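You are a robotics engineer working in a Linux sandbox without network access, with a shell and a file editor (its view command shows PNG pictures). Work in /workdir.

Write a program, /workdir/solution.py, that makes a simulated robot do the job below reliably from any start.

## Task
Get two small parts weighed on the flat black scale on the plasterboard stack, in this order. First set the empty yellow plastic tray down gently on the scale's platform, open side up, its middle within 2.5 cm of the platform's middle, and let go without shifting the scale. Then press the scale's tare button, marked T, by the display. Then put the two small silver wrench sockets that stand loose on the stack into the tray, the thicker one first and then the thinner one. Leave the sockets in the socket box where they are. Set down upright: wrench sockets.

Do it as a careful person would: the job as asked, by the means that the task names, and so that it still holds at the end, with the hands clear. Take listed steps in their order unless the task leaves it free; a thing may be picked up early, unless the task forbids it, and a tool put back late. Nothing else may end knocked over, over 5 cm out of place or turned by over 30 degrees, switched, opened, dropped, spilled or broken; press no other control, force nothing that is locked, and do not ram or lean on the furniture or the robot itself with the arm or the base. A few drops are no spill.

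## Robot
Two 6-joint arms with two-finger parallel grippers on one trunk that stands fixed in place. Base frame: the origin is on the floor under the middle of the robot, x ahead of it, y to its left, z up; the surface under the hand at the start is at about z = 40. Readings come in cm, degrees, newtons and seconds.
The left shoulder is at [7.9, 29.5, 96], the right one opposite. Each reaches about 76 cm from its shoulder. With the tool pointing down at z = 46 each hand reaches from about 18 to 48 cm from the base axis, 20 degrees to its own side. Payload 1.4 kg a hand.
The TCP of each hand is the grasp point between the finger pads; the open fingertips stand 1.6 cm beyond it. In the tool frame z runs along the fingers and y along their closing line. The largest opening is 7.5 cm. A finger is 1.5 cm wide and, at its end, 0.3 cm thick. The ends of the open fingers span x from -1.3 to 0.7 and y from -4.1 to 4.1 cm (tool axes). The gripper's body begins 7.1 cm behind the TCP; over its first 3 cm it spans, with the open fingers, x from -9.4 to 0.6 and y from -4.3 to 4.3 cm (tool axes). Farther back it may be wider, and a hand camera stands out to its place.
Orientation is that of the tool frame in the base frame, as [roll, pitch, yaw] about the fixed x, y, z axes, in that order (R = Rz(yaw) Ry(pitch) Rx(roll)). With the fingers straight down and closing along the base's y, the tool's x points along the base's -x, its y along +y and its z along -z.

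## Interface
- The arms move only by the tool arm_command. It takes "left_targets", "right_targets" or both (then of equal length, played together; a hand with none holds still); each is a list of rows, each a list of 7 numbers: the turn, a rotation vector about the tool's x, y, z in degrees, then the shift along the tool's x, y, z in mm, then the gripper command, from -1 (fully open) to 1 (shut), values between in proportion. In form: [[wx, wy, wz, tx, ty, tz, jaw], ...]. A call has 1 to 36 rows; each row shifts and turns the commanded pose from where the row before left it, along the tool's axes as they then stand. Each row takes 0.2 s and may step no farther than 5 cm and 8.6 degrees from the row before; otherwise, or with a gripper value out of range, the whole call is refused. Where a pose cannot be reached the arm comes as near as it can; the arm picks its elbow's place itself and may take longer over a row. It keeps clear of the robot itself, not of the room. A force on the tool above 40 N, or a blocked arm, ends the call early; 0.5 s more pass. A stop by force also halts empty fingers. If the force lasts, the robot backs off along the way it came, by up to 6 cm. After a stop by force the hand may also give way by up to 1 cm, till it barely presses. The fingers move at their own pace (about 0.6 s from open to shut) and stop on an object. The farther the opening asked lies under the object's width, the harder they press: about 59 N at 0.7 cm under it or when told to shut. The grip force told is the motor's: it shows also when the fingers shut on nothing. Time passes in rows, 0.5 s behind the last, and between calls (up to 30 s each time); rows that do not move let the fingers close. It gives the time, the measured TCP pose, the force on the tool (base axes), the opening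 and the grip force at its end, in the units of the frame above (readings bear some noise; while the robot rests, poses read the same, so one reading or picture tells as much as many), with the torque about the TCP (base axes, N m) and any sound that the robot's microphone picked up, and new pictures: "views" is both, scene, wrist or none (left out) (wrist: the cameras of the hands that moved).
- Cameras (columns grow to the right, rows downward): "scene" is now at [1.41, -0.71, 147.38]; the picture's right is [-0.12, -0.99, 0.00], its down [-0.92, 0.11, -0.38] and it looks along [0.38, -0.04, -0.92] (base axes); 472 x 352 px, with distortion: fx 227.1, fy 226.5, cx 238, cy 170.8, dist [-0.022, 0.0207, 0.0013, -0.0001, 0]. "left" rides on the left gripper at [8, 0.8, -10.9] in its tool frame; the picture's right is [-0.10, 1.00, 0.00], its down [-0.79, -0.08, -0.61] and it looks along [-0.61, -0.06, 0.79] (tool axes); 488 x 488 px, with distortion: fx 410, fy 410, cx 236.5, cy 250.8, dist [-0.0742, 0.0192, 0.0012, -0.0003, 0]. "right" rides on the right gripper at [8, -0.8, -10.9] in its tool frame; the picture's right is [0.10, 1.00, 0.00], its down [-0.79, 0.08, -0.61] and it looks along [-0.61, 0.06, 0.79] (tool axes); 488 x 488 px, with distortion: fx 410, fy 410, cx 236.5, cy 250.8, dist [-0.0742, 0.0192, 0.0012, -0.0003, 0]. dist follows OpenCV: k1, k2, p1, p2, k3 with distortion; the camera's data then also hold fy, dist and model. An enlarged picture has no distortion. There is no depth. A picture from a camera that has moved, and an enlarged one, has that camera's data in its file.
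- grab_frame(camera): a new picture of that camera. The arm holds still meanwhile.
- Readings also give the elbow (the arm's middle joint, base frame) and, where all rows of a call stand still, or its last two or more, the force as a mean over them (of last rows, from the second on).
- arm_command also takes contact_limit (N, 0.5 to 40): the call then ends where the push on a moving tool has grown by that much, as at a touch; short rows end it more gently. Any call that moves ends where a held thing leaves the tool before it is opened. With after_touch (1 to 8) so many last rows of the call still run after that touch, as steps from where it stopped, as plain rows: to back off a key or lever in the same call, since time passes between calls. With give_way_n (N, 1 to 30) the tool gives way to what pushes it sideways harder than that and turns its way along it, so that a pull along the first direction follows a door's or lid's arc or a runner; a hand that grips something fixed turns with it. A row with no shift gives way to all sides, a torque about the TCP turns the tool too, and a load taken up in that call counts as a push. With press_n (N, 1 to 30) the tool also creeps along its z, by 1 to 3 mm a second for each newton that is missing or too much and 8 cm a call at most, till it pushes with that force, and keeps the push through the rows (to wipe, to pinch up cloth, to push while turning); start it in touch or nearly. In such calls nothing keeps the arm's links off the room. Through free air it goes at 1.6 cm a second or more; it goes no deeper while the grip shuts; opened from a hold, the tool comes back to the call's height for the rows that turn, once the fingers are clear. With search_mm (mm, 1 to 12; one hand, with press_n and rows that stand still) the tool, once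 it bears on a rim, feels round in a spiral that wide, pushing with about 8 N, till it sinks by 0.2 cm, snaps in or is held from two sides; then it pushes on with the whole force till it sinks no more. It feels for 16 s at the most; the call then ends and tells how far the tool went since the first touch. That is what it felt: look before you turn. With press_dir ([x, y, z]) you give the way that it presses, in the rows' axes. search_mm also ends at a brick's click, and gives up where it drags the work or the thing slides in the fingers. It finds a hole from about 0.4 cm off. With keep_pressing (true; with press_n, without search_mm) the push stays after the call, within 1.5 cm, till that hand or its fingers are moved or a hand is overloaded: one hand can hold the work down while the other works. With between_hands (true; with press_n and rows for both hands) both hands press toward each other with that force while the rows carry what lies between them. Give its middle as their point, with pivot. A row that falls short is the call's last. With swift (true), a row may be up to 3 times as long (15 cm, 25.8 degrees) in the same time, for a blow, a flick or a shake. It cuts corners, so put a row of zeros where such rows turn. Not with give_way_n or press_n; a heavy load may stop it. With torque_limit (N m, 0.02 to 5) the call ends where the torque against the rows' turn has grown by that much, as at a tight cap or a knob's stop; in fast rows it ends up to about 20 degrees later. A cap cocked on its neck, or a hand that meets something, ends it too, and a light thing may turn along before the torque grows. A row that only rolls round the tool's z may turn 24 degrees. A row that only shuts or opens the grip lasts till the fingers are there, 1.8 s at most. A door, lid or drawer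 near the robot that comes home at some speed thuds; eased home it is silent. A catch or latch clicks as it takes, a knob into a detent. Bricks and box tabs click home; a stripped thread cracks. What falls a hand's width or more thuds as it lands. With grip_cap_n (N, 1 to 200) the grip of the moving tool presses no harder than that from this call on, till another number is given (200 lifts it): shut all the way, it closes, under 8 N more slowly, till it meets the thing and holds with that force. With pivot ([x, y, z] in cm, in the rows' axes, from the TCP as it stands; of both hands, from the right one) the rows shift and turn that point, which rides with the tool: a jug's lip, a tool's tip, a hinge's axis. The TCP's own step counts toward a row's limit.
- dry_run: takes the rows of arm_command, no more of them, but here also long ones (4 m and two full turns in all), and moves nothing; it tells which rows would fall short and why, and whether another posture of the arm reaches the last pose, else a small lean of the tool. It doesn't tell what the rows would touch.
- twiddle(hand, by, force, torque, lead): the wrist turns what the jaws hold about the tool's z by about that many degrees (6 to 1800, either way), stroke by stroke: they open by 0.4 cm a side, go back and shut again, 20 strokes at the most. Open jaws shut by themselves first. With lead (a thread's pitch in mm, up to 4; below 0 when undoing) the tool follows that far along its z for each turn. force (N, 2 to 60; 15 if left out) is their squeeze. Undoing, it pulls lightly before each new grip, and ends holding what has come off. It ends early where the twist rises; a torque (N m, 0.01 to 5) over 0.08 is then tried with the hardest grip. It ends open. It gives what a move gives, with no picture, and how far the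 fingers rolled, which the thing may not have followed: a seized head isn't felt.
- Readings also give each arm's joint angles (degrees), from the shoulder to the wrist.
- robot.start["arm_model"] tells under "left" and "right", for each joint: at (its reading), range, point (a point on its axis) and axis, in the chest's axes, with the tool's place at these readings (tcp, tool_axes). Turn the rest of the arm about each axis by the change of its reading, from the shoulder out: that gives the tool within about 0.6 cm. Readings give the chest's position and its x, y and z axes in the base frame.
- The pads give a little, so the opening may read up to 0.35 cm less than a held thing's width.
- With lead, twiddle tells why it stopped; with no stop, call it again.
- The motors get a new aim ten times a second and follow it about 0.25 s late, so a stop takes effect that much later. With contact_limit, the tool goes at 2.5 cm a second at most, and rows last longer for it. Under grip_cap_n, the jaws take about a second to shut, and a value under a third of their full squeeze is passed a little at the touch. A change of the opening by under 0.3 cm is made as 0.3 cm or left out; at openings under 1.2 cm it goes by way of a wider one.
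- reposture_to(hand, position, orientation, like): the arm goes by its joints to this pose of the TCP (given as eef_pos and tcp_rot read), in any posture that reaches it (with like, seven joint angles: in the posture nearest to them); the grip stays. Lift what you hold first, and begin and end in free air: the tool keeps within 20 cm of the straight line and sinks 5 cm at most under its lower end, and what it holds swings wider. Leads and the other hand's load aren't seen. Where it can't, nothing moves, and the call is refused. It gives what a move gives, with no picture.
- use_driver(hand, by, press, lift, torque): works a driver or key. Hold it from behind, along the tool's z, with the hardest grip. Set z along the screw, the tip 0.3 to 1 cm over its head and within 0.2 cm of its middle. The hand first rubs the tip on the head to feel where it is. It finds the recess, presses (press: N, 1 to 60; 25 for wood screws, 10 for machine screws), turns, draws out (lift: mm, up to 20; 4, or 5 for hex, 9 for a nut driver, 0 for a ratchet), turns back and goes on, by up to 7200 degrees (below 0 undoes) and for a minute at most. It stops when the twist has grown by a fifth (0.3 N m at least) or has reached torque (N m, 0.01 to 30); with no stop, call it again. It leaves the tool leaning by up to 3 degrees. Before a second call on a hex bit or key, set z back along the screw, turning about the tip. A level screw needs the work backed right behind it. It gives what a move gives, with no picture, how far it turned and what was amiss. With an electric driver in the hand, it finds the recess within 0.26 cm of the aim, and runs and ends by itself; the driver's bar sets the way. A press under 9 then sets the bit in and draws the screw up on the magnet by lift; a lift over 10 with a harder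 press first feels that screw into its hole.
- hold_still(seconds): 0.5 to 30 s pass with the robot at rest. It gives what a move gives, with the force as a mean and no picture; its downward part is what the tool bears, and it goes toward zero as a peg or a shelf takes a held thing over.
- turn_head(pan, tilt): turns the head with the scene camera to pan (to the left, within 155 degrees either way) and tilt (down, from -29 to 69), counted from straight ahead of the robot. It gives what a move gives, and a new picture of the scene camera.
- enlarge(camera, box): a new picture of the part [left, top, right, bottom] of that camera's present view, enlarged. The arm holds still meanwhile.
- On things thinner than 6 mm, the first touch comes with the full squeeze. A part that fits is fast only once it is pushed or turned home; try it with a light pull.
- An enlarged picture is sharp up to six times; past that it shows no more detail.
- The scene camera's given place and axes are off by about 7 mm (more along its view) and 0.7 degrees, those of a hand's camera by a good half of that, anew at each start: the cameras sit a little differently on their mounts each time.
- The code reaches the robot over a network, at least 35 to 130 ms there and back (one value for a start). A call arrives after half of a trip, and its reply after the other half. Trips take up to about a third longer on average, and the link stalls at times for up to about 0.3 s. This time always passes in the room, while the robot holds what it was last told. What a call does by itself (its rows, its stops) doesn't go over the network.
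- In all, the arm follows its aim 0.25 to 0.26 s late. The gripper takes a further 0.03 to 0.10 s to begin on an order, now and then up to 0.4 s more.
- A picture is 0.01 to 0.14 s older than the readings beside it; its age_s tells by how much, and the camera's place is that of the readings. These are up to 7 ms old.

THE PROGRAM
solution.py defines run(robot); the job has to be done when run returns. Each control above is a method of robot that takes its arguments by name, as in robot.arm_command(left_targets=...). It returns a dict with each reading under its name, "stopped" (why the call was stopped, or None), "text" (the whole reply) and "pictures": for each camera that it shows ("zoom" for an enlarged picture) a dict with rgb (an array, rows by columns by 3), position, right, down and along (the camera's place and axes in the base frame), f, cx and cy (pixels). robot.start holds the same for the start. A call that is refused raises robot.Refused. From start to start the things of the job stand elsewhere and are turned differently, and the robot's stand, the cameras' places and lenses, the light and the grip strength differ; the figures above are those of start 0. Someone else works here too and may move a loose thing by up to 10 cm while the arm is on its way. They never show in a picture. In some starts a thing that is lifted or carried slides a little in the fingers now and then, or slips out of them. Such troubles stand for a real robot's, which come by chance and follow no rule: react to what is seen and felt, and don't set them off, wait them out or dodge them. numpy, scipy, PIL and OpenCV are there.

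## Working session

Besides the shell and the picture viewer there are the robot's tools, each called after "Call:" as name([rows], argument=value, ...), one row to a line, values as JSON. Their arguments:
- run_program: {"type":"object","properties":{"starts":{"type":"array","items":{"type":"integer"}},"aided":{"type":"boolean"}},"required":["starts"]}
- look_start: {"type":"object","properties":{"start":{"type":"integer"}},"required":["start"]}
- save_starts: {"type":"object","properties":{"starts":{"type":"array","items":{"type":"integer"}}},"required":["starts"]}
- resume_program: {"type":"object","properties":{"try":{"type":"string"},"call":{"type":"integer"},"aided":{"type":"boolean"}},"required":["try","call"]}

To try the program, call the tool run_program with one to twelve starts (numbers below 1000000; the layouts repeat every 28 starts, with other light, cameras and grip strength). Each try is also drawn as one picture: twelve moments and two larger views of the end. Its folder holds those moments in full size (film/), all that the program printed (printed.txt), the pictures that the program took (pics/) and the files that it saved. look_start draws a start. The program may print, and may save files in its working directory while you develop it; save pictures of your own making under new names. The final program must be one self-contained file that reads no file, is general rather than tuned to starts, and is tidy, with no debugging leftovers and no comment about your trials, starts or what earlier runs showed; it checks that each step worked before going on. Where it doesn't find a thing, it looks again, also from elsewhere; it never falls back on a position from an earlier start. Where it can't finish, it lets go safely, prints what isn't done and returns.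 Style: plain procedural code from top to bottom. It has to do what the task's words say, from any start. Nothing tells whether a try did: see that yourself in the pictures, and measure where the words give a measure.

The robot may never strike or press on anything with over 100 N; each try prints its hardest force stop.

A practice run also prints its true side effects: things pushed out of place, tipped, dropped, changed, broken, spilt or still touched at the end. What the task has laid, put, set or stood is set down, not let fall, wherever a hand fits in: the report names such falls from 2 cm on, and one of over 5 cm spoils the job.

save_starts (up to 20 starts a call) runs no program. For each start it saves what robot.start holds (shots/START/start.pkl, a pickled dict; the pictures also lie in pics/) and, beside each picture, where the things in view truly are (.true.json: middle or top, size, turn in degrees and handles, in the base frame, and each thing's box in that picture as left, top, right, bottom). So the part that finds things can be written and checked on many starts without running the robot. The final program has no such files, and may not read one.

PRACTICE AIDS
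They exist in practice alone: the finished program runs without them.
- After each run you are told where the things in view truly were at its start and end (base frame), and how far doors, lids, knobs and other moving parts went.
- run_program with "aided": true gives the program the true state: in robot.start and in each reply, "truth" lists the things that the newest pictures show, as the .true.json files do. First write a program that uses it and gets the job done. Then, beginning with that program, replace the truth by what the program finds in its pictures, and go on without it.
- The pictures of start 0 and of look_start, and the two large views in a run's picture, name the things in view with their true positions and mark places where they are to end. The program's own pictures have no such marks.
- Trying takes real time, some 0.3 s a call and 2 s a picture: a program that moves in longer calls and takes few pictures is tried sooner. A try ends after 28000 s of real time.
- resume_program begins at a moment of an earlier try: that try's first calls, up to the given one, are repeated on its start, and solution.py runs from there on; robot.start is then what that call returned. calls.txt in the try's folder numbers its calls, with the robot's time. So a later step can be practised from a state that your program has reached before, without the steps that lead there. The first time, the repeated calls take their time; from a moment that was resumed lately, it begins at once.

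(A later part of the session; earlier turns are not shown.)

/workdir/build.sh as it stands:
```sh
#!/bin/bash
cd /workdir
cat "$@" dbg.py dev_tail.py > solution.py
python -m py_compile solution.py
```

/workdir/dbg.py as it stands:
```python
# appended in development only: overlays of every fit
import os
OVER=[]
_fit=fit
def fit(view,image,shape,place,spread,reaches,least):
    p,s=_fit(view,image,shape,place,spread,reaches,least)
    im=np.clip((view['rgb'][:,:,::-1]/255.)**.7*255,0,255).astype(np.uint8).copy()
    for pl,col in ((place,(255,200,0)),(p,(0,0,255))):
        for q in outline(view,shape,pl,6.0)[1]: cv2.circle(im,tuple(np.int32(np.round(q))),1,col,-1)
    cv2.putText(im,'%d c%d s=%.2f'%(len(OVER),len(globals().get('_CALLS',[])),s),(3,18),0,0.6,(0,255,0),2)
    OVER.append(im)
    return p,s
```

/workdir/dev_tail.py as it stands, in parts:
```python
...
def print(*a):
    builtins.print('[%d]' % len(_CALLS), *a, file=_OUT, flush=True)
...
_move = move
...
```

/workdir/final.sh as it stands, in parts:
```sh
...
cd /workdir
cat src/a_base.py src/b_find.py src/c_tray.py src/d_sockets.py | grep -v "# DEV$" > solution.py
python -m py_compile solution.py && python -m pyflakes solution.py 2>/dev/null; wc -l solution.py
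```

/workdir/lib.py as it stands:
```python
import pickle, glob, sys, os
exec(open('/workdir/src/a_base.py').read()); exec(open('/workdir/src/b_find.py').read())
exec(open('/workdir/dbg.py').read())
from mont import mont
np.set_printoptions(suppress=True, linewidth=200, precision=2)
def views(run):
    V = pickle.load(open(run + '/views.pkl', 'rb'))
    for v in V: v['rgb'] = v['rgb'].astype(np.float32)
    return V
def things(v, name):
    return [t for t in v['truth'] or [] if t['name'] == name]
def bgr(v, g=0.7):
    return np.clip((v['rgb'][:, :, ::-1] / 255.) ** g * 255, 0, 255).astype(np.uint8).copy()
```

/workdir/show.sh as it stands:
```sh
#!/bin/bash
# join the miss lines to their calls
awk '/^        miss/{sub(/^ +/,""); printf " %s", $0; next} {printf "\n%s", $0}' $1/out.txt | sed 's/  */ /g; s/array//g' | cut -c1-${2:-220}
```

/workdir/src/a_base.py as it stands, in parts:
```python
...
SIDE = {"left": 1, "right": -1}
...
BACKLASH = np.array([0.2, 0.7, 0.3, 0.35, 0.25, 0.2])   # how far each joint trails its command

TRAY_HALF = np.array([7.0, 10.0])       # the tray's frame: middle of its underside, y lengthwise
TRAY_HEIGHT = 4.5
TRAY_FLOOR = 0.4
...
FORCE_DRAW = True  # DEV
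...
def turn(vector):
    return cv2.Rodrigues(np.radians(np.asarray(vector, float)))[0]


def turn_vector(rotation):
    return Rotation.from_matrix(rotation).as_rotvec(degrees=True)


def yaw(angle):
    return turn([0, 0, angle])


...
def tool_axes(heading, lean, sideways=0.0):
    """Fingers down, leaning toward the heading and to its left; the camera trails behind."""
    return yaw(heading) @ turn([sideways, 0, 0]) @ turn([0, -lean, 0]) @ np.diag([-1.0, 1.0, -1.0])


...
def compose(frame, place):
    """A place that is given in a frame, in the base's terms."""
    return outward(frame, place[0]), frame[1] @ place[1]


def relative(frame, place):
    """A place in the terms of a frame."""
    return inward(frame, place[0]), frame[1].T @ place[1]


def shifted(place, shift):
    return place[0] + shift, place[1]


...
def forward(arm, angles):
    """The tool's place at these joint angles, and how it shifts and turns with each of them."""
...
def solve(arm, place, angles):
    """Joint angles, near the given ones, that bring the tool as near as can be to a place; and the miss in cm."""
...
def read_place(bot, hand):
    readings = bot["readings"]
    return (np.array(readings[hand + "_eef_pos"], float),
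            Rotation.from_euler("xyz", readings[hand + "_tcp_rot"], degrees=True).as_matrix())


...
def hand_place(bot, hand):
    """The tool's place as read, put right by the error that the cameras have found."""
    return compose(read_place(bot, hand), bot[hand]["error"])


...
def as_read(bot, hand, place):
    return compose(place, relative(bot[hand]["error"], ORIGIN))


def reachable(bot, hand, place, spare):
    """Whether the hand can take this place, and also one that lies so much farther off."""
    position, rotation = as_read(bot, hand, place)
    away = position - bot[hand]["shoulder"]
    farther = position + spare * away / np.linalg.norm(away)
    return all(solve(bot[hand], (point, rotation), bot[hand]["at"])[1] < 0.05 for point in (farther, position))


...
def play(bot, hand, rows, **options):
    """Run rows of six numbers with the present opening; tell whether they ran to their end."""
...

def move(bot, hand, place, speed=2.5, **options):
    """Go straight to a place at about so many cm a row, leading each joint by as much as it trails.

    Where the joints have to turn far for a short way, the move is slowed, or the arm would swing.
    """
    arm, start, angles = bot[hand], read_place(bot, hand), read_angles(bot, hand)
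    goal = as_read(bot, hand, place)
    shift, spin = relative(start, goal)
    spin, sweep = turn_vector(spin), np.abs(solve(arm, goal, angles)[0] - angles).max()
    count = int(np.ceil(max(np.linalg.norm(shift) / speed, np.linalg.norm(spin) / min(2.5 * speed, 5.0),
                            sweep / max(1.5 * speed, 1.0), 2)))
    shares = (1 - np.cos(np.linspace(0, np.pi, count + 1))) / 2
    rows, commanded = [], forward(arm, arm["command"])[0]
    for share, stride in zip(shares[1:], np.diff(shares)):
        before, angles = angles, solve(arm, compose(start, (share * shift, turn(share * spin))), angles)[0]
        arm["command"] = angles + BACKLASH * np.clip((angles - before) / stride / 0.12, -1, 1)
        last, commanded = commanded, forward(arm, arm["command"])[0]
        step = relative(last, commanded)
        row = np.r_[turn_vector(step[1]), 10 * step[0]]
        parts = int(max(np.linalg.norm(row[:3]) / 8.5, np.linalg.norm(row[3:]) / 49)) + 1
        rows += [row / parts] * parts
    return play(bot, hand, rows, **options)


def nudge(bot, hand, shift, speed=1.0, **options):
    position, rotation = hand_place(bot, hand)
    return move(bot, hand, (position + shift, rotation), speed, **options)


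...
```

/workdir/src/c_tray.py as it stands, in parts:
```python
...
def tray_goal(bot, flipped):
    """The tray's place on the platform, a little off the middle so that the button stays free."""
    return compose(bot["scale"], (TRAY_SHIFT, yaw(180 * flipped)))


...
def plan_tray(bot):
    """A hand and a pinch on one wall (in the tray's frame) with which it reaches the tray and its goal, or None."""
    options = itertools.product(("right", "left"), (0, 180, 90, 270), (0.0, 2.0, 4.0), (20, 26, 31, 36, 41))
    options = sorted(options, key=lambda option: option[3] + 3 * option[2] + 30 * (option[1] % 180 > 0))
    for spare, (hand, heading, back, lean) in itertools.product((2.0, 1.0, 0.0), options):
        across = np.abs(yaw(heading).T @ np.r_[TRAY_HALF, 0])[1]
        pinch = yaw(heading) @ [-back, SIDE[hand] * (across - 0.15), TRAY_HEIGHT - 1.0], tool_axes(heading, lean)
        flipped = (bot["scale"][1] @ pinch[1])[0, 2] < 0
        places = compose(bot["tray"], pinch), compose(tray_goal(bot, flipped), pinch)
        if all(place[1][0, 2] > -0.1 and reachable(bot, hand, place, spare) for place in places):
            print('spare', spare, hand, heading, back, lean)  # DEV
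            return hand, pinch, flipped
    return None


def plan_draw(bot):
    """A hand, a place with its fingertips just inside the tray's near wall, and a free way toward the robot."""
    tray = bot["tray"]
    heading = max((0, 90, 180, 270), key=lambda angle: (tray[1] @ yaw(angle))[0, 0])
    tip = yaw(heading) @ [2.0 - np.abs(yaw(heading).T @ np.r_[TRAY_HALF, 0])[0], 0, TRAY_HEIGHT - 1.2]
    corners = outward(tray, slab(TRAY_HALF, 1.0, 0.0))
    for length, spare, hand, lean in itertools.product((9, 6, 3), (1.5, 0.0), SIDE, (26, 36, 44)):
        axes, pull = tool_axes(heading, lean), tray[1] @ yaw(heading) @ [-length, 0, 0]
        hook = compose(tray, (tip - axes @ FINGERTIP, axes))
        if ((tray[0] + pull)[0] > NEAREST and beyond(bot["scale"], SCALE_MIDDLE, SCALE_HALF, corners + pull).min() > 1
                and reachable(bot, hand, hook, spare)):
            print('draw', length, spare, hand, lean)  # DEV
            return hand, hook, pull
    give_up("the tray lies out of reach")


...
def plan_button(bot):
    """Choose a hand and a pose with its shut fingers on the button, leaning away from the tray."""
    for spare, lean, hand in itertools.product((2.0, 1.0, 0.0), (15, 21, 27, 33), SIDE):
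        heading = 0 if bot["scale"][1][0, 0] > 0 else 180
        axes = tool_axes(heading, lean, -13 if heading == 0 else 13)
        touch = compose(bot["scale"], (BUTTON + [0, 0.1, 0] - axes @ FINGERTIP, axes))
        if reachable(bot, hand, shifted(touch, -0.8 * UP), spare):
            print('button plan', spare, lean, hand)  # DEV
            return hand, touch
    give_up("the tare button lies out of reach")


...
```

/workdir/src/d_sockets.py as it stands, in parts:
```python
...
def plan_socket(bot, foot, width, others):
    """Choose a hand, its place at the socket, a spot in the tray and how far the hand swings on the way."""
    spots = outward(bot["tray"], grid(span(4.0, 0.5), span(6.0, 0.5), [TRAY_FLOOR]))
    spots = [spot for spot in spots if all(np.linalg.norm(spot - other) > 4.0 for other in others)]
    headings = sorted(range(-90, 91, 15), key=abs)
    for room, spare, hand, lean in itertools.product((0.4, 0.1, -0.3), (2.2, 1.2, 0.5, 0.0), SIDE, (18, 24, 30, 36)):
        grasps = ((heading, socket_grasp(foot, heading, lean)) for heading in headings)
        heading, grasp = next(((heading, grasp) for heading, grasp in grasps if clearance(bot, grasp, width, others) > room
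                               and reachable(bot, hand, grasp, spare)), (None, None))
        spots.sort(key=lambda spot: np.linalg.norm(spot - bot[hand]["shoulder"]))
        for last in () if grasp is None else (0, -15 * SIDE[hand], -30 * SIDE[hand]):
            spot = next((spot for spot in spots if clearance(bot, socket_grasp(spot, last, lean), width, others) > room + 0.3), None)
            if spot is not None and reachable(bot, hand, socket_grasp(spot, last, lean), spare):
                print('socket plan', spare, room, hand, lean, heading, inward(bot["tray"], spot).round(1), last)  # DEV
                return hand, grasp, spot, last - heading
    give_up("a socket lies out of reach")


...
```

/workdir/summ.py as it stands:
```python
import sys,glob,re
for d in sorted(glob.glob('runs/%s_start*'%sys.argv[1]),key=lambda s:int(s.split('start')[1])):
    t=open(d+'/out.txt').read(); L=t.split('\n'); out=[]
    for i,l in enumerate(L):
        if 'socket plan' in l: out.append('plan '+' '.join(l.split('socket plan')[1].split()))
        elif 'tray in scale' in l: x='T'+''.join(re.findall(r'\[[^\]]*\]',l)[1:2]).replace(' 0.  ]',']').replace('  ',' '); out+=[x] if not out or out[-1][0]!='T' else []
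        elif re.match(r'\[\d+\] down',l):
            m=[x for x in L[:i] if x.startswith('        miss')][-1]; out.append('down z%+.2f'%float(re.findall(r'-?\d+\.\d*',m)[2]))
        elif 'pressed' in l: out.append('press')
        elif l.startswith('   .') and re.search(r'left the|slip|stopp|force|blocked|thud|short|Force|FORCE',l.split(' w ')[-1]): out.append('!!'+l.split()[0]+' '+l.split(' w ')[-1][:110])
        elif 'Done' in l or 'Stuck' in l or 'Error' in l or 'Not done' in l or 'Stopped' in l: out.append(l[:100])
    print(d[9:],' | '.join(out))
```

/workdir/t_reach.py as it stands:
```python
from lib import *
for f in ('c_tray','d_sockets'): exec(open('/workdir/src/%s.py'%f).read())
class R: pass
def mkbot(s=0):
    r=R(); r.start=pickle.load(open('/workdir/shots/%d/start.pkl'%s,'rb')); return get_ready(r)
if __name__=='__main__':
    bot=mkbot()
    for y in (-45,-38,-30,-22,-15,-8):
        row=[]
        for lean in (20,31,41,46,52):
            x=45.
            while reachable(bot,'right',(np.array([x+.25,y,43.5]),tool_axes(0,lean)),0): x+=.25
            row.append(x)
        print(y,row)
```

```bash
cd /workdir && for s in 53 46 66 55 20 15; do echo $s $(grep -h "tray in scale" runs/023_start$s/out.txt | head -3 | sed "s/.*TRUE', //"); done; ./show.sh runs/023_start66 200 | sed -n 6,24p; ./show.sh runs/023_start46 200 | sed -n 6,24p
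```

```text
53 ([55.6, -28.2, 42.2], -178.0, [40.0, 44.5])] ([52.3, -33.4, 42.2], -178.0, [40.0, 44.5])] ([48.9, 1.6, 44.0], -179.0, [41.8, 46.3])]
46 ([54.1, -19.8, 42.2], -178.0, [40.0, 44.5])] ([47.8, -19.9, 42.2], -179.0, [40.0, 44.5])] ([53.7, 1.6, 44.0], -179.0, [41.8, 46.3])]
66 ([58.7, -26.8, 42.2], -178.0, [40.0, 44.5])] ([53.0, -27.0, 42.2], -179.0, [40.0, 44.5])] ([53.9, 1.6, 44.0], -179.0, [41.8, 46.3])]
55 ([57.0, -23.6, 42.2], -178.0, [40.0, 44.5])] ([49.4, -20.8, 42.2], -178.0, [40.0, 44.5])] ([48.5, 1.6, 44.0], -179.0, [41.8, 46.3])]
20 ([58.2, -19.2, 42.2], -178.0, [40.0, 44.5])] ([51.8, -19.3, 42.2], -178.0, [40.0, 44.5])] ([49.1, 6.9, 44.0], -179.0, [41.8, 46.3])]
15 ([55.7, -30.9, 42.2], -178.0, [40.0, 44.5])] ([48.8, -31.0, 42.2], -179.0, [40.0, 44.5])] ([49.2, -3.2, 44.0], -179.0, [41.8, 46.3])]
[13] tray in scale [ 3.69 -30.19 -1.8 ] -0.2 ['TRUE', ([58.7, -26.8, 42.2], -178.0, [40.0, 44.5])]
[13] spare 1.0 right 0 4.0 36
[13] draw 9 1.5 right 26
 .14 17.4 r 13 [52.5, -28.63, 57.01] F [-5.2, -0.7, 4.5] w 7.51 0.0 miss [ 0.06 -0.15 0.01] [ 0.1 -0.1 0.1]
 .15 19.6 r 8 [47.58, -28.5, 52.55] F [1.0, 0.0, 2.6] w 7.51 0.0 miss [-0.05 0.09 0. ] [-0.1 -0.1 0. ]
[16] tray support [0.6 1. 1. 1. ]
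[16] on tray ('err', [-1.18, -1.39, 0.24], [2.6, -0.6, -0.5])
 .17 23.6 r 16 [53.36, -27.04, 48.82] F [-4.6, -1.2, 4.4] w 7.51 0.0 miss [-0.05 0.04 0.01] [ 0.5 0.2 -0.1]
[18] tray support [1. 1. 1. 1.]
[18] on tray ('err', [-1.12, -1.56, 0.11], [2.4, -0.4, -0.5])
 .19 25.7 r 7 [53.56, -26.74, 44.75] F [-4.2, -0.6, 4.9] w 7.51 0.1 miss [0.04 0.16 0.01] [-0.4 0.2 0.1]
[20] tray support [0.98 0.97 0.98 0.98]
[20] on tray ('err', [-1.1, -1.41, 0.08], [2.8, -0.5, -0.4])
 .21 30.9 r 22 [46.61, -26.78, 45.74] F [2.0, -1.0, -2.8] w 7.51 0.1 miss [2.02 0.15 1.05] [-0.3 -3.6 0.1]
 .22 33.4 r 10 [45.76, -26.79, 50.85] F [1.2, 0.0, -4.3] w 7.51 0.1 miss [-0.83 -0.01 -0.43] [-0.2 2. -0.1]
 .23 35.2 r 6 [43.21, -26.85, 56.58] F [1.7, -0.9, -4.1] w 7.51 0.0 miss [-0.25 0.03 -0.08] [-0. 0.7 0. ]
 .24 38.2 r 12 [29.23, -43.56, 72.27] F [-0.4, 1.7, -1.4] w 7.51 0.1 miss [0.33 0.04 0.1 ] [-0.6 0.1 -0.4]
[27] tray in scale [ -2.08 -30.17 -1.8 ] -0.9 ['TRUE', ([53.0, -27.0, 42.2], -179.0, [40.0, 44.5])]
[27] spare 2.0 right 0 4.0 26
[13] tray in scale [ -0.75 -23.12 -1.8 ] -0.2 ['TRUE', ([54.1, -19.8, 42.2], -178.0, [40.0, 44.5])]
[13] spare 2.0 right 0 4.0 26
[13] draw 9 1.5 right 26
 .14 17.0 r 14 [47.2, -20.29, 57.02] F [-2.0, -0.9, 2.7] w 7.51 0.1 miss [ 0.13 -0.05 0.02] [ 0.1 -0.3 0. ]
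 .15 18.9 r 7 [42.33, -20.41, 52.54] F [0.5, -0.8, 1.8] w 7.51 0.1 miss [ 0.07 -0.07 -0.01] [ 0.1 -0. -0.3]
[16] tray support [1. 1. 1. 1.]
[16] on tray ('err', [-0.62, -0.18, 0.11], [2.3, 0.3, 1.2])
 .17 22.4 r 14 [48.7, -20.12, 48.88] F [-2.7, 0.1, 3.3] w 7.51 0.0 miss [ 0.05 -0.08 -0. ] [ 0.1 -0. 0.4]
[18] tray support [1. 1. 1. 1.]
[18] on tray ('err', [-0.5, -0.14, 0.06], [2.1, 0.7, 1.0])
 .19 24.3 r 6 [48.78, -20.07, 44.86] F [-4.5, -0.7, 5.2] w 7.51 0.1 miss [-0.01 0.01 -0.02] [ 0. 0.1 -0.3]
[20] tray support [1. 1. 1. 1.]
[20] on tray ('err', [-0.48, -0.3, -0.01], [2.2, 0.8, 1.3])
 .21 28.4 r 17 [41.47, -20.0, 45.6] F [0.2, -0.9, 2.0] w 7.51 0.1 miss [1.67 0.26 0.76] [-0.3 -3.4 0.3]
 .22 31.0 r 10 [40.46, -20.34, 50.52] F [0.7, 0.7, -5.2] w 7.51 0.0 miss [-1. -0.34 -0.6 ] [ 0.7 2.5 -0.1]
 .23 32.8 r 6 [37.8, -20.39, 56.67] F [0.1, -0.6, -3.2] w 7.51 0.0 miss [-0.41 -0.05 -0.12] [0. 0.9 0.2]
 .24 36.1 r 14 [29.47, -44.62, 72.24] F [-0.6, 0.7, -1.4] w 7.51 0.1 miss [-0.05 0.09 0.24] [0.4 0.2 0.4]
[27] tray in scale [ -7.04 -22.97 -1.8 ] -0.2 ['TRUE', ([47.8, -19.9, 42.2], -179.0, [40.0, 44.5])]
[27] spare 2.0 right 0 4.0 26
```

```bash
cd /workdir && python - <<'EOF'
p='src/a_base.py'; s=open(p).read()
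s=s.replace('''    position, rotation = as_read(bot, hand, place)
    away = position''','''    position, rotation = place
    away = position''')
s=s.replace('''
TRAY_HALF = np''','''SPARES = (2.6, 2.0, 1.4, 0.8, 0.0)      # reach to keep in hand, the more the better: a stretched arm strays

TRAY_HALF = np''',1)
old=s[s.index('    rows, commanded = [], forward'):s.index('def nudge(')]
new='''    rows, first_command = [], arm["command"]
    commanded = forward(arm, first_command)[0]
    for share, stride in zip(shares[1:], np.diff(shares)):
        before, angles = angles, solve(arm, compose(start, (share * shift, turn(share * spin))), angles)[0]
        arm["command"] = angles + BACKLASH * np.clip((angles - before) / stride / 0.12, -1, 1)
        last, commanded = commanded, forward(arm, arm["command"])[0]
        step = relative(last, commanded)
        row = np.r_[turn_vector(step[1]), 10 * step[0]]
        parts = int(max(np.linalg.norm(row[:3]) / 8.5, np.linalg.norm(row[3:]) / 49)) + 1
        rows += [row / parts] * parts
    if not play(bot, hand, rows):
        return False
    if read_place(bot, hand)[0][2] < commanded[0][2] + 3.2:
        return True
    print('held up')  # DEV
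    arm["command"] = first_command
    play(bot, hand, -np.array(rows[::-1]))
    return False


'''
s=s.replace(old,new)
s=s.replace('''def move(bot, hand, place, speed=2.5, **options):
    """Go straight to a place at about so many cm a row, leading each joint by as much as it trails.

    Where the joints have to turn far for a short way, the move is slowed, or the arm would swing.
    """''','''def move(bot, hand, place, speed=2.5):
    """Go straight to a place at about so many cm a row, leading each joint by as much as it trails.

    Where the joints have to turn far for a short way, the move is slowed, or the arm would swing.
    A hand that is held up on its way down is taken back. Tells whether the move went well.
    """''')
s=s.replace('''def nudge(bot, hand, shift, speed=1.0, **options):
    position, rotation = hand_place(bot, hand)
    return move(bot, hand, (position + shift, rotation), speed, **options)
''','''def nudge(bot, hand, shift, speed=1.0):
    return move(bot, hand, shifted(hand_place(bot, hand), shift), speed)
''')
open(p,'w').write(s)
p='src/c_tray.py'; s=open(p).read()
s=s.replace('itertools.product((2.0, 1.0, 0.0), options)','itertools.product(SPARES[:-1], options)')
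s=s.replace('itertools.product((9, 6, 3), (1.5, 0.0), SIDE, (26, 36, 44))','itertools.product((10, 7, 4), SPARES, SIDE, (26, 34, 42))')
s=s.replace('''        axes, pull = tool_axes(heading, lean), tray''','''        lean = 42 if FORCE_DRAW else lean  # DEV
        axes, pull = tool_axes(heading, lean), tray''')
s=s.replace('itertools.product((2.0, 1.0, 0.0), (15, 21, 27, 33), SIDE)','itertools.product(SPARES, (15, 21, 27, 33), SIDE)')
open(p,'w').write(s)
p='src/d_sockets.py'; s=open(p).read()
s=s.replace('''    for room, spare, hand, lean in itertools.product((0.4, 0.1, -0.3), (2.2, 1.2, 0.5, 0.0), SIDE, (18, 24, 30, 36)):
''','''    margins = sorted(itertools.product(SPARES, (0.4, 0.15, -0.3)), key=lambda pair: -pair[0] - 4 * pair[1])
    for (spare, room), hand, lean in itertools.product(margins, SIDE, (18, 24, 30, 36)):
''')
open(p,'w').write(s)
s=open('dev_tail.py').read()
s=s.replace('def move(bot, hand, place, speed=2.5, **options):\n    ok = _move(bot, hand, place, speed, **options)','def move(bot, hand, place, speed=2.5):\n    ok = _move(bot, hand, place, speed)')
open('dev_tail.py','w').write(s)
EOF
grep -n "options" src/*.py | grep -v x_; cat > t_plan.py <<'EOF'
from t_reach import *
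import time
bot=mkbot()
for sx,sy,a,b in ((54,3.2,(52,19),(37.8,20)),(54,3.2,(53,21.5),(40.1,28.7)),(49,-1.8,(53.4,14.2),(41.9,16.6)),(49,3.2,(54.2,21.4),(40,20)),(44,3.2,(46.4,19.2),(35.6,21.1))):
  for e in ([0,0,0],[1.2,-0.8,0]):
    bot['scale']=np.array([sx,sy,41.8])+e,yaw(2); bot['tray']=tray_goal(bot,False)
    A,B=np.r_[a,40]+e,np.r_[b,40]+e
    t=time.time(); print(sx,sy,e); plan_button(bot); h,g,spot,sw=plan_socket(bot,A,2.6,[B]); plan_socket(bot,B,2.3,[spot]); print('   t',round(time.time()-t,1))
EOF
python t_plan.py
```

```text
src/a_base.py:202:def play(bot, hand, rows, **options):
src/a_base.py:207:        bot["readings"] = bot["robot"].arm_command(**{hand + "_targets": rows[first:first + 36]}, **options)
src/a_base.py:253:def grip(bot, hand, opening, **options):
src/a_base.py:255:    play(bot, hand, np.zeros((2, 6)), **options)
src/c_tray.py:53:    options = itertools.product(("right", "left"), (0, 180, 90, 270), (0.0, 2.0, 4.0), (20, 26, 31, 36, 41))
src/c_tray.py:54:    options = sorted(options, key=lambda option: option[3] + 3 * option[2] + 30 * (option[1] % 180 > 0))
src/c_tray.py:55:    for spare, (hand, heading, back, lean) in itertools.product(SPARES[:-1], options):
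54 3.2 [0, 0, 0]
button plan 2.6 21 left
socket plan 2.6 0.4 left 36 0 [-3.5  5.5  0.4] 0
socket plan 0.8 0.4 left 36 0 [-3.5  1.   0.4] 0
   t 1.9
54 3.2 [1.2, -0.8, 0]
button plan 2.6 27 left
socket plan 2.0 0.4 left 36 0 [-3.5  5.5  0.4] 0
socket plan 0.0 0.4 left 36 0 [-3.5  1.   0.4] 0
   t 3.1
54 3.2 [0, 0, 0]
button plan 2.6 21 left
socket plan 2.6 0.4 left 36 0 [-3.5  5.5  0.4] 0
socket plan 0.8 0.4 left 36 0 [-3.5  1.   0.4] 0
   t 2.1
54 3.2 [1.2, -0.8, 0]
button plan 2.6 27 left
socket plan 1.4 0.4 left 36 0 [-3.5  5.5  0.4] 0
socket plan 0.0 0.4 left 36 0 [-3.5  1.   0.4] 0
   t 4.2
49 -1.8 [0, 0, 0]
button plan 2.6 15 left
socket plan 1.4 0.4 left 36 -15 [-3.5  5.5  0.4] 0
socket plan 2.0 0.4 left 36 0 [0.5 5.  0.4] -15
   t 1.9
49 -1.8 [1.2, -0.8, 0]
button plan 2.6 15 left
socket plan 0.0 0.4 left 36 0 [-3.5  5.5  0.4] 0
socket plan 1.4 0.4 left 36 0 [0.5 5.  0.4] -30
   t 4.2
49 3.2 [0, 0, 0]
button plan 2.6 15 left
socket plan 2.0 0.4 left 36 -15 [-3.5  5.5  0.4] 0
socket plan 2.6 0.4 left 24 0 [-4.   1.5  0.4] 0
   t 0.6
49 3.2 [1.2, -0.8, 0]
button plan 2.6 15 left
socket plan 0.8 0.4 left 36 0 [-3.5  5.5  0.4] 0
socket plan 2.6 0.4 left 36 0 [-3.5  1.   0.4] 0
   t 2.4
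44 3.2 [0, 0, 0]
button plan 2.6 15 left
socket plan 2.6 0.4 left 18 0 [-4.   5.5  0.4] 0
socket plan 2.6 0.4 left 18 0 [-4.   1.   0.4] 0
   t 0.0
44 3.2 [1.2, -0.8, 0]
button plan 2.6 15 left
socket plan 2.6 0.4 left 18 0 [-4.   5.5  0.4] 0
socket plan 2.6 0.4 left 18 0 [-4.   1.   0.4] 0
   t 0.0
```

```bash
cd /workdir && ./build.sh src/a_base.py src/b_find.py src/c_tray.py src/d_sockets.py && echo built
```

```text
built
```

Call:
run_program(starts=[15,66,43,80], aided=true)

```text
start 15: the program ran to its end; ended at 187 s after 128 calls; force stops 0; side effects: none; picture: runs/026_start15/film.png
truly, at the start (base frame, cm): tees tray middle [55.7, -30.9, 42.2], turned -178.0 degrees; mixing scale pan top [49.0, -1.8, 41.8], turned -178.0 degrees; mixing scale tare button middle [43.3, 8.4, 41.9], slid to -0.0 (shut 0.0, open 0.2); wrench socket middle [53.4, 14.2, 41.3], turned -164.0 degrees; tees tray top [55.7, -30.9, 40.3], turned -178.0 degrees; wrench socket middle [41.9, 16.6, 41.3], turned 154.0 degrees; mixing scale middle [49.0, 0.0, 40.9], turned -178.0 degrees; grey wire offcut middle [52.9, 32.7, 40.7]; twin and earth drum middle [44.2, 44.0, 45.5], turned -150.0 degrees
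truly, at the end (base frame, cm): tees tray middle [48.6, -3.2, 44.0], turned -179.0 degrees; mixing scale pan top [49.0, -1.8, 41.8], turned -178.0 degrees; mixing scale tare button middle [43.3, 8.4, 41.9], slid to -0.0 (shut 0.0, open 0.2); wrench socket middle [45.1, 2.2, 43.5], turned -167.0 degrees; tees tray top [48.6, -3.2, 42.1], turned -179.0 degrees; wrench socket middle [49.3, 2.1, 43.5], turned 125.0 degrees; twin and earth drum middle [44.2, 44.0, 45.5], turned -150.0 degrees; grey wire offcut middle [52.9, 32.7, 40.7]; battery pack middle [53.4, -62.9, 43.8], turned -176.0 degrees
truly, parts that move: mixing scale tare button slides from 0 (shut) to 2 (open) mm: -0 at the start, -0 to 2 on the way, -0 at the end; bare grinder spindle turns from 0 (shut) to 360 (open) degrees: -0 at the start, -0 to -0 on the way, -0 at the end; black tool case lid turns from 0 (shut) to 105 (open) degrees: -0 at the start, -0 to -0 on the way, -0 at the end; black tool case handle turns from 0 (shut) to 90 (open) degrees: -0 at the start, -0 to -0 on the way, -0 at the end

start 66: the program ran to its end; ended at 188 s after 126 calls; force stops 0; side effects: none; picture: runs/026_start66/film.png
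truly, at the start (base frame, cm): tees tray middle [58.7, -26.8, 42.2], turned -178.0 degrees; mixing scale pan top [54.0, 3.2, 41.8], turned -178.0 degrees; mixing scale tare button middle [48.3, 13.4, 41.9], slid to -0.0 (shut 0.0, open 0.2); wrench socket middle [52.0, 19.0, 41.3], turned -180.0 degrees; tees tray top [58.7, -26.8, 40.3], turned -178.0 degrees; wrench socket middle [37.8, 20.0, 41.3], turned 58.0 degrees; mixing scale middle [54.0, 5.0, 40.9], turned -178.0 degrees; battery pack middle [58.4, -57.9, 43.8], turned -176.0 degrees
truly, at the end (base frame, cm): tees tray middle [53.5, 1.6, 44.0], turned -178.0 degrees; mixing scale pan top [54.0, 3.2, 41.8], turned -178.0 degrees; mixing scale tare button middle [48.3, 13.4, 41.9], slid to -0.0 (shut 0.0, open 0.2); wrench socket middle [50.1, 7.0, 43.5], turned 179.0 degrees; tees tray top [53.5, 1.6, 42.1], turned -178.0 degrees; wrench socket middle [50.7, 1.5, 43.5], turned 41.0 degrees; twin and earth drum middle [49.2, 49.0, 45.5], turned -150.0 degrees; battery pack middle [58.4, -57.9, 43.8], turned -176.0 degrees; grey wire offcut middle [57.9, 37.7, 40.7]
truly, parts that move: mixing scale tare button slides from 0 (shut) to 2 (open) mm: -0 at the start, -0 to 2 on the way, -0 at the end; bare grinder spindle turns from 0 (shut) to 360 (open) degrees: -0 at the start, -0 to -0 on the way, -0 at the end; black tool case lid turns from 0 (shut) to 105 (open) degrees: -0 at the start, -0 to -0 on the way, -0 at the end; black tool case handle turns from 0 (shut) to 90 (open) degrees: -0 at the start, -0 to -0 on the way, -0 at the end

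start 43: the program ran to its end; ended at 184 s after 128 calls; force stops 0; side effects: none; picture: runs/026_start43/film.png
truly, at the start (base frame, cm): tees tray middle [55.7, -30.9, 42.2], turned -178.0 degrees; mixing scale pan top [49.0, -1.8, 41.8], turned -178.0 degrees; mixing scale tare button middle [43.3, 8.4, 41.9], slid to -0.0 (shut 0.0, open 0.2); wrench socket middle [53.4, 14.2, 41.3], turned -164.0 degrees; tees tray top [55.7, -30.9, 40.3], turned -178.0 degrees; wrench socket middle [41.9, 16.6, 41.3], turned 154.0 degrees; mixing scale middle [49.0, 0.0, 40.9], turned -178.0 degrees; grey wire offcut middle [52.9, 32.7, 40.7]; twin and earth drum middle [44.2, 44.0, 45.5], turned -150.0 degrees; battery pack middle [53.4, -62.9, 43.8], turned -176.0 degrees
truly, at the end (base frame, cm): tees tray middle [48.3, -3.6, 44.0], turned -179.0 degrees; mixing scale pan top [49.0, -1.8, 41.8], turned -178.0 degrees; mixing scale tare button middle [43.3, 8.4, 41.9], slid to -0.0 (shut 0.0, open 0.2); wrench socket middle [44.8, 1.6, 43.5], turned -165.0 degrees; tees tray top [48.3, -3.6, 42.1], turned -179.0 degrees; wrench socket middle [49.4, 1.6, 43.5], turned 140.0 degrees; twin and earth drum middle [44.2, 44.0, 45.5], turned -150.0 degrees; grey wire offcut middle [52.9, 32.7, 40.7]; battery pack middle [53.4, -62.9, 43.8], turned -176.0 degrees
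truly, parts that move: mixing scale tare button slides from 0 (shut) to 2 (open) mm: -0 at the start, -0 to 2 on the way, -0 at the end; bare grinder spindle turns from 0 (shut) to 360 (open) degrees: -0 at the start, -0 to -0 on the way, -0 at the end; black tool case lid turns from 0 (shut) to 105 (open) degrees: -0 at the start, -0 to -0 on the way, -0 at the end; black tool case handle turns from 0 (shut) to 90 (open) degrees: -0 at the start, -0 to -0 on the way, -0 at the end

start 80: the program ran to its end; ended at 234 s after 153 calls; force stops 0; side effects: none; picture: runs/026_start80/film.png
truly, at the start (base frame, cm): tees tray middle [48.7, -23.6, 42.2], turned -178.0 degrees; mixing scale pan top [54.0, 3.2, 41.8], turned -178.0 degrees; mixing scale tare button middle [48.3, 13.4, 41.9], slid to -0.0 (shut 0.0, open 0.2); wrench socket middle [53.0, 21.5, 41.3], turned 99.0 degrees; tees tray top [48.7, -23.6, 40.3], turned -178.0 degrees; wrench socket middle [40.1, 28.7, 41.3], turned 47.0 degrees; mixing scale middle [54.0, 5.0, 40.9], turned -178.0 degrees; battery pack middle [58.4, -57.9, 43.8], turned -176.0 degrees; grey wire offcut middle [57.9, 37.7, 40.7]; twin and earth drum middle [49.2, 49.0, 45.5], turned -150.0 degrees
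truly, at the end (base frame, cm): tees tray middle [53.5, 1.5, 44.0], turned -179.0 degrees; mixing scale pan top [54.0, 3.2, 41.8], turned -178.0 degrees; mixing scale tare button middle [48.3, 13.4, 41.9], slid to -0.0 (shut 0.0, open 0.2); wrench socket middle [50.1, 6.4, 43.5], turned 96.0 degrees; tees tray top [53.5, 1.5, 42.1], turned -179.0 degrees; wrench socket middle [50.2, 1.7, 43.5], turned 47.0 degrees; twin and earth drum middle [49.2, 49.0, 45.5], turned -150.0 degrees; battery pack middle [58.4, -57.9, 43.8], turned -176.0 degrees; grey wire offcut middle [57.9, 37.7, 40.7]
truly, parts that move: mixing scale tare button slides from 0 (shut) to 2 (open) mm: -0 at the start, -0 to 2 on the way, -0 at the end; black tool case lid turns from 0 (shut) to 105 (open) degrees: -0 at the start, -0 to -0 on the way, -0 at the end
```

```bash
cd /workdir && python summ.py 026; for s in 15 66 43 80; do echo $s $(grep -h "tray in scale" runs/026_start$s/out.txt | head -4 | sed "s/.*TRUE', //"); done; grep -c "held up" runs/026*/out.txt; python t_miss.py 26 | grep -v "^left\|^right" | cut -c1-140; ./show.sh runs/026_start80 200 | sed -n 6,75p | grep -v support
```

```text
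start15 T[ 5.72 -29.11 -1.8 ] | down z+0.17 | T[-0.67 -1.34 ] | press | T[-0.67 -1.35 ] | plan 0.8 0.4 left 36 0 [-3.5 5.5 0.4] 0 | down z+0.07 | T[-0.75 -1.37 ] | plan 2.0 0.4 left 36 0 [1. 5. 0.4] -30 | down z-0.11 | T[-0.73 -1.28 ] | [128] Done: the tray stands on the tared scale with both sockets in it.
start43 T[ 5.8 -29.37 -1.8 ] | down z-0.03 | T[-0.87 -1.49 ] | press | T[-0.9 -1.49 ] | plan 0.0 0.4 left 36 0 [-3.5 5.5 0.4] 0 | down z+0.30 | T[-0.87 -1.53 ] | plan 0.0 0.4 left 36 0 [1. 5.5 0.4] -15 | down z+0.06 | T[-0.89 -1.53 ] | [128] Done: the tray stands on the tared scale with both sockets in it.
start66 T[ 3.64 -30.2  -1.8 ] | down z+0.10 | T[-0.71 -1.48 ] | press | T[-0.74 -1.47 ] | plan 2.0 0.4 left 36 -15 [-3. 5.5 0.4] -15 | down z+0.06 | T[-0.79 -1.47 ] | plan 0.0 0.4 left 36 0 [-3. 0.5 0.4] -15 | down z+0.25 | T[-0.79 -1.47 ] | [126] Done: the tray stands on the tared scale with both sockets in it.
start80 T[ -6.21 -26.59 -1.8 ] | down z-0.20 | T[-2.06 -1.73 ] | down z+0.06 | T[-0.66 -1.56 ] | press | T[-0.65 -1.55 ] | plan 1.4 0.4 left 36 0 [-3.5 5.5 0.4] 0 | down z+0.33 | T[-0.81 -1.53 ] | plan 0.0 0.4 left 36 0 [-3.5 0.5 0.4] 0 | down z+0.48 | T[-0.82 -1.54 ] | [153] Done: the tray stands on the tared scale with both sockets in it.
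15 ([55.7, -30.9, 42.2], -178.0, [40.0, 44.5])] ([46.9, -31.3, 42.2], -180.0, [40.0, 44.5])] ([48.6, -3.3, 44.0], -179.0, [41.8, 46.3])] ([48.6, -3.3, 44.0], -179.0, [41.8, 46.3])]
66 ([58.7, -26.8, 42.2], -178.0, [40.0, 44.5])] ([49.9, -27.1, 42.2], -179.0, [40.0, 44.5])] ([53.6, 1.6, 44.0], -178.0, [41.8, 46.3])] ([53.6, 1.6, 44.0], -178.0, [41.8, 46.3])]
43 ([55.7, -30.9, 42.2], -178.0, [40.0, 44.5])] ([47.2, -30.9, 42.2], -178.0, [40.0, 44.5])] ([48.3, -3.5, 44.0], -179.0, [41.8, 46.3])] ([48.3, -3.5, 44.0], -179.0, [41.8, 46.3])]
80 ([48.7, -23.6, 42.2], -178.0, [40.0, 44.5])] ([43.4, -23.8, 42.2], -179.0, [40.0, 44.5])] ([52.1, 1.3, 44.0], -177.0, [41.8, 46.3])] ([53.6, 1.5, 44.0], -179.0, [41.8, 46.3])]
runs/026_start15/out.txt:0
runs/026_start43/out.txt:0
runs/026_start66/out.txt:0
runs/026_start80/out.txt:0
[13] tray in scale [ -6.21 -26.59 -1.8 ] -0.1 ['TRUE', ([48.7, -23.6, 42.2], -178.0, [40.0, 44.5])]
[13] spare 2.6 right 0 4.0 31
[13] draw 7 2.6 right 42
 .14 18.9 r 24 [40.43, -24.7, 56.87] F [-0.1, 0.1, 2.8] w 7.49 0.0 miss [ 0.02 -0.02 -0.13] [ 0.3 -0. -0.2]
 .15 21.1 r 8 [36.82, -24.69, 52.17] F [0.8, -0.6, 3.3] w 7.49 0.0 miss [ 0.06 0.04 -0.26] [ 0.3 0.2 -0.2]
[16] on tray ('err', [-2.0, -0.56, -1.39], [-1.4, -5.9, 0.9])
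 .17 24.6 r 14 [43.24, -24.07, 46.73] F [-0.7, -0.3, 3.4] w 7.49 0.0 miss [0.26 0.07 0.12] [ 0. -0.7 0. ]
[18] on tray ('err', [-1.42, -0.67, -1.51], [-1.5, -5.8, 0.9])
 .19 26.6 r 6 [43.64, -24.06, 42.83] F [-0.8, 0.9, 4.6] w 7.49 0.0 miss [ 0.14 -0.03 -0.02] [-0. -0.3 -0. ]
[20] on tray ('err', [-1.4, -0.15, -1.52], [-0.0, -5.5, 1.4])
 .21 29.3 r 10 [37.49, -24.18, 43.16] F [1.7, -0.9, 4.1] w 7.49 0.0 miss [ 0.79 -0.02 0.34] [ 0.2 -1.5 0.2]
 .22 32.3 r 12 [37.06, -24.31, 48.51] F [-0.4, -0.1, -5.1] w 7.49 0.1 miss [-0.4 -0.12 -0.15] [ 0.2 0.9 -0.2]
 .23 34.3 r 7 [33.73, -24.21, 54.77] F [0.3, -1.6, -3.0] w 7.49 0.1 miss [-0.07 -0.02 -0.17] [-0.3 0.1 -0.1]
 .24 39.3 r 22 [28.2, -44.74, 70.78] F [-0.8, 1.3, 0.9] w 7.49 0.0 miss [-0.26 0.13 0.16] [-0.4 -0.1 0.4]
[27] tray in scale [-11.5 -26.58 -1.8 ] -1.0 ['TRUE', ([43.4, -23.8, 42.2], -179.0, [40.0, 44.5])]
[27] spare 2.6 right 0 4.0 31
 .28 44.2 r 20 [37.69, -34.83, 56.84] F [-0.4, -1.9, 1.4] w 7.49 0.0 miss [ 0.15 -0.36 -0.16] [ 0.3 -0.2 -0.1]
 .29 46.8 r 10 [33.22, -34.44, 50.81] F [2.0, 0.3, 4.4] w 7.49 0.0 miss [ 0.1 0.02 -0.19] [0.6 0.1 0.1]
[30] on tray ('err', [-1.83, -0.94, -1.64], [0.5, -5.7, -0.3])
 .31 50.5 r 15 [39.49, -33.43, 45.21] F [-0.5, -0.5, 0.9] w 7.49 0.2 miss [ 0.31 0.07 -0.03] [-0.2 -0.4 -0. ]
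[32] on tray ('err', [-1.34, -1.0, -1.54], [0.1, -5.5, 0.1])
 .33 52.5 r 6 [39.85, -33.56, 41.55] F [-1.1, -0.4, 5.0] w 7.49 0.1 miss [ 0.25 -0.09 0.02] [-0.2 -0.7 -0.1]
[34] on tray ('err', [-1.15, -1.04, -1.67], [0.2, -5.4, 0.1])
 .35 54.0 r 2 [39.8, -33.54, 41.44] F [-0.6, -1.4, 2.2] w 1.95 0.1 
 .36 55.2 r 2 {'grip_cap_n': 200} [39.81, -33.53, 41.45] F [1.4, -0.8, 2.6] w 0.26 53.0 
 .37 57.2 r 7 [38.93, -33.49, 45.63] F [0.2, 0.1, -4.0] w 0.26 53.0 miss [-0.83 0.06 -0.42] [ 0.3 1.4 -0.3]
[38] tray [-11.24 -25.69 2.2 ] [-0.5 1.4 -1. ] 0.26 ['TRUE', ([42.5, -23.9, 46.2], -179.0, [43.7, 48.7])]
 .39 60.3 r 12 [45.16, -20.75, 46.05] F [0.2, -1.5, 2.7] w 0.26 52.8 miss [-0.01 -0.18 0.11] [ 0.4 0.4 -1.1]
[40] tray [ -5.33 -12.25 2.84] [0.3 0.4 0.4] 0.26 ['TRUE', ([48.2, -10.6, 46.7], -178.0, [44.3, 49.2])]
 .41 65.8 r 23 [50.18, -8.88, 45.61] F [-4.3, -2.3, 4.0] w 0.26 53.2 miss [-0.23 -0.4 -0.02] [ 0.7 0.5 -0.1]
[42] tray [-0.78 -0.32 2.35] [ 0. 0.5 -0. ] 0.26 ['TRUE', ([52.9, 1.3, 46.1], -178.0, [43.5, 48.7])]
 .43 68.6 r 10 [50.74, -8.97, 43.94] F [5.7, 3.3, -6.4] w 0.26 53.3 miss [-0.77 -0.65 -0.78] [ 1.2 1.4 -0.4]
[44] tray [2.62 0.79 0.59] [-0.3 1.4 -0.7] 0.26 ['TRUE', ([55.3, 2.3, 46.6], -179.0, [44.1, 49.2])]
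 .45 71.8 r 12 [49.27, -9.44, 44.12] F [-7.1, -4.4, 5.3] w 0.26 53.2 miss [0.41 0.12 0.28] [ 0.3 -1.1 0.5]
[46] tray [-2.08 -1.3 0.89] [-1.1 -1.1 -0.5] 0.26 ['TRUE', ([51.7, 0.5, 44.5], -179.0, [42.1, 46.9])]
 .47 76.9 r 21 [51.08, -8.62, 42.93] F [4.1, 2.3, -6.2] w 0.26 53.1 miss [-0.4 -0.44 -0.2 ] [-0.2 -0.9 -0. ]
[48] down ['TRUE', ([52.9, 1.4, 44.7], -178.0, [42.3, 47.1])]
 .49 78.1 r 2 [51.56, -8.38, 43.31] F [-4.0, -3.0, 2.9] w 0.7 0.2 
 .50 79.3 r 2 [52.13, -8.04, 43.72] F [2.5, 2.3, -3.2] w 2.3 0.0 
 .51 84.3 r 22 [51.84, -8.07, 48.84] F [2.9, 1.2, -4.4] w 2.3 0.0 miss [-0.28 -0.03 -0.38] [-0. 0.2 -0.2]
 .52 86.7 r 9 [49.26, -7.95, 55.06] F [6.0, 2.2, -6.6] w 2.3 0.1 miss [0.17 0.13 0.08] [-0.6 -0.2 0.1]
 .53 90.3 r 15 [28.72, -43.72, 70.51] F [-0.4, 2.1, -2.0] w 2.3 0.0 miss [0.01 0.23 0.07] [-0.1 -0.6 0. ]
[54] tray in scale [-2.06 -1.73 0. ] 1.0 ['TRUE', ([52.1, 1.3, 44.0], -177.0, [41.8, 46.3])]
[54] spare 2.6 left 0 4.0 26
 .55 94.5 l 17 [46.57, 10.03, 57.02] F [-2.3, 2.4, 2.9] w 7.49 0.0 miss [-0.05 0.02 0.02] [ 0.2 0.4 -0.1]
 .56 96.3 l 6 [41.58, 9.93, 52.69] F [1.9, 0.4, 1.0] w 7.49 0.1 miss [-0.24 0.09 -0.11] [-0.1 0.2 0.3]
[57] on tray ('err', [-1.51, -0.87, -0.49], [0.4, -1.5, -0.9])
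 .58 100.0 l 15 [47.53, 11.02, 48.28] F [-3.0, 0.8, 3.7] w 7.49 0.2 miss [-0.08 0.08 0.03] [-0.4 0.2 -0.1]
[59] on tray ('err', [-1.36, -1.06, -0.37], [0.5, -1.3, -0.9])
 .60 102.0 l 6 [47.51, 11.33, 44.34] F [-4.0, 1.2, 4.8] w 7.49 0.0 miss [-0.19 0.2 -0.08] [-0.2 0.4 0.1]
[61] on tray ('err', [-1.18, -1.22, -0.53], [-0.9, -1.0, -1.5])
 .62 103.5 l 2 [47.53, 11.32, 44.35] F [1.0, -0.5, 0.9] w 1.98 0.0 
```

```bash
cd /workdir && python - <<'EOF'
import pickle,numpy as np
np.set_printoptions(suppress=True,linewidth=200,precision=1)
for run,lo,hi in (('026_start80',39,52),('026_start80',138,150),('026_start43',72,126),('026_start66',110,122)):
    M,S=pickle.load(open('runs/%s/moves.pkl'%run,'rb'))
    print(run)
    for m in M:
        h=m['hand']; a=m['read'][h+'_joint angles']
        if lo<=m['call']<=hi and a[3]<50:
            print(m['call'],len(m['rows']),[a[i] for i in (1,3,4)],m['read'][h+'_eef_pos'],m['read'][h+'_force'])
EOF
python - <<'EOF'
import pickle,numpy as np
M,S=pickle.load(open('/workdir/runs/026_start80/moves.pkl','rb'))
rows=[m for m in M if m['call']==43][0]['rows']
open('/workdir/solution.py','w').write('''import numpy as np
ROWS=%r
def show(r,tag):
    print(tag,r['time'],r['right_eef_pos'],[r['right_joint angles'][i] for i in (1,3,4)],r['right_force'])
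def run(robot):
    for i in range(0,10,2):
        show(robot.arm_command(right_targets=ROWS[i:i+2]),'rows')
        print('    ',[round(robot.grab_frame(camera='right')['pictures']['right']['position'][2],2) for k in range(12)])
    for i in range(6): show(robot.hold_still(seconds=0.5),'held')
'''%(rows,))
EOF
```

```text
026_start80
41 23 [106.3, 46.9, 4.9] [50.18, -8.88, 45.61] [-4.3, -2.3, 4.0]
43 10 [116.3, 28.4, 14.8] [50.74, -8.97, 43.94] [5.7, 3.3, -6.4]
45 12 [107.7, 49.4, -0.1] [49.27, -9.44, 44.12] [-7.1, -4.4, 5.3]
47 21 [119.0, 26.0, 11.5] [51.08, -8.62, 42.93] [4.1, 2.3, -6.2]
49 2 [117.2, 29.3, 8.7] [51.56, -8.38, 43.31] [-4.0, -3.0, 2.9]
50 2 [117.6, 27.4, 9.4] [52.13, -8.04, 43.72] [2.5, 2.3, -3.2]
026_start80
143 16 [117.0, 29.0, 4.3] [50.4, 1.51, 44.51] [-2.0, 1.7, 2.0]
145 6 [116.9, 31.6, 1.5] [49.78, 1.54, 43.9] [-0.3, 0.8, 2.7]
147 2 [116.8, 31.7, 0.7] [49.99, 1.38, 44.01] [0.4, 0.5, 1.8]
148 2 [116.9, 31.7, 0.8] [49.98, 1.4, 44.0] [-0.2, 0.9, 1.3]
026_start43
026_start66
116 14 [116.9, 28.3, 2.2] [51.21, 0.74, 45.07] [-3.4, 3.7, 3.9]
118 6 [116.7, 31.4, -1.5] [50.83, 1.05, 44.37] [-6.3, 4.7, 8.5]
120 2 [116.6, 31.6, -1.6] [50.79, 1.11, 44.33] [0.2, 0.2, 0.1]
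121 2 [116.6, 31.6, -1.6] [50.8, 1.11, 44.34] [0.5, -0.1, -0.7]
```

Call:
resume_program(try="026_start80", call=42)

```text
start 80: the program ran to its end; ended at 81 s after 71 calls; force stops 0; side effects: tee tray is still touched; picture: runs/027_start80/film.png
truly, at the start (base frame, cm): tees tray middle [48.7, -23.6, 42.2], turned -178.0 degrees; mixing scale pan top [54.0, 3.2, 41.8], turned -178.0 degrees; mixing scale tare button middle [48.3, 13.4, 41.9], slid to -0.0 (shut 0.0, open 0.2); wrench socket middle [53.0, 21.5, 41.3], turned 99.0 degrees; tees tray top [48.7, -23.6, 40.3], turned -178.0 degrees; wrench socket middle [40.1, 28.7, 41.3], turned 47.0 degrees; mixing scale middle [54.0, 5.0, 40.9], turned -178.0 degrees; battery pack middle [58.4, -57.9, 43.8], turned -176.0 degrees; grey wire offcut middle [57.9, 37.7, 40.7]; twin and earth drum middle [49.2, 49.0, 45.5], turned -150.0 degrees
truly, at the end (base frame, cm): tees tray middle [52.4, 0.8, 44.4], turned -179.0 degrees; mixing scale pan top [54.0, 3.2, 41.8], turned -178.0 degrees; mixing scale tare button middle [48.3, 13.4, 41.9], slid to -0.0 (shut 0.0, open 0.2); wrench socket middle [53.0, 21.5, 41.3], turned 99.0 degrees; tees tray top [52.3, 0.8, 42.5], turned -179.0 degrees; wrench socket middle [40.1, 28.7, 41.3], turned 47.0 degrees; mixing scale middle [54.0, 5.0, 40.9], turned -178.0 degrees; twin and earth drum middle [49.2, 49.0, 45.5], turned -150.0 degrees; grey wire offcut middle [57.9, 37.7, 40.7]
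truly, parts that move: mixing scale tare button slides from 0 (shut) to 2 (open) mm: -0 at the start, -0 to -0 on the way, -0 at the end; angle grinder switch slides from 0 (shut) to 12 (open) mm: 0 at the start, 0 to 0 on the way, 0 at the end; black tool case lid turns from 0 (shut) to 105 (open) degrees: -0 at the start, -0 to -0 on the way, -0 at the end
rows 66.8 [50.32, -9.07, 45.41] [107.4, 44.9, 6.0] [-4.4, -2.2, 3.9]
     [np.float64(51.99), np.float64(51.99), np.float64(51.99), np.float64(51.99), np.float64(51.99), np.float64(51.99), np.float64(51.99), np.float64(51.99), np.float64(51.99), np.float64(51.99), np.float64(51.99), np.float64(51.99)]
rows 68.6 [50.56, -8.87, 45.17] [109.2, 41.2, 8.1] [-1.3, -0.6, 1.1]
     [np.float64(51.79), np.float64(51.8), np.float64(51.8), np.float64(51.8), np.float64(51.8), np.float64(51.8), np.float64(51.8), np.float64(51.8), np.float64(51.8), np.float64(51.8), np.float64(51.79), np.float64(51.79)]
rows 70.4 [51.21, -8.57, 44.84] [112.2, 35.4, 10.2] [7.4, 5.0, -9.6]
     [np.float64(51.25), np.float64(51.17), np.float64(51.16), np.float64(51.15), np.float64(51.15), np.float64(51.15), np.float64(51.15), np.float64(51.15), np.float64(51.15), np.float64(51.15), np.float64(51.15), np.float64(51.15)]
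rows 72.1 [50.98, -8.84, 44.28] [114.9, 30.6, 13.4] [6.1, 3.0, -5.6]
     [np.float64(50.94), np.float64(50.92), np.float64(50.91), np.float64(50.89), np.float64(50.83), np.float64(50.78), np.float64(50.78), np.float64(50.78), np.float64(50.78), np.float64(50.78), np.float64(50.78), np.float64(50.78)]
rows 73.9 [50.51, -9.08, 43.56] [117.1, 27.4, 15.1] [6.9, 3.3, -8.8]
     [np.float64(50.38), np.float64(50.33), np.float64(50.27), np.float64(50.24), np.float64(50.24), np.float64(50.24), np.float64(50.24), np.float64(50.24), np.float64(50.24), np.float64(50.24), np.float64(50.24), np.float64(50.24)]
held 75.8 [50.61, -9.04, 43.51] [117.1, 27.8, 14.2] [5.8, 3.7, -9.3]
held 76.8 [50.61, -9.04, 43.51] [117.1, 27.8, 14.2] [6.3, 3.5, -8.6]
held 77.9 [50.61, -9.04, 43.52] [117.1, 27.9, 14.2] [5.9, 2.5, -9.4]
held 78.9 [50.62, -9.04, 43.52] [117.1, 27.9, 14.2] [6.1, 3.9, -9.4]
held 80.0 [50.62, -9.04, 43.53] [117.1, 27.9, 14.2] [5.6, 3.3, -8.6]
held 81.0 [50.62, -9.04, 43.53] [117.0, 27.9, 14.2] [5.6, 2.2, -9.4]
```

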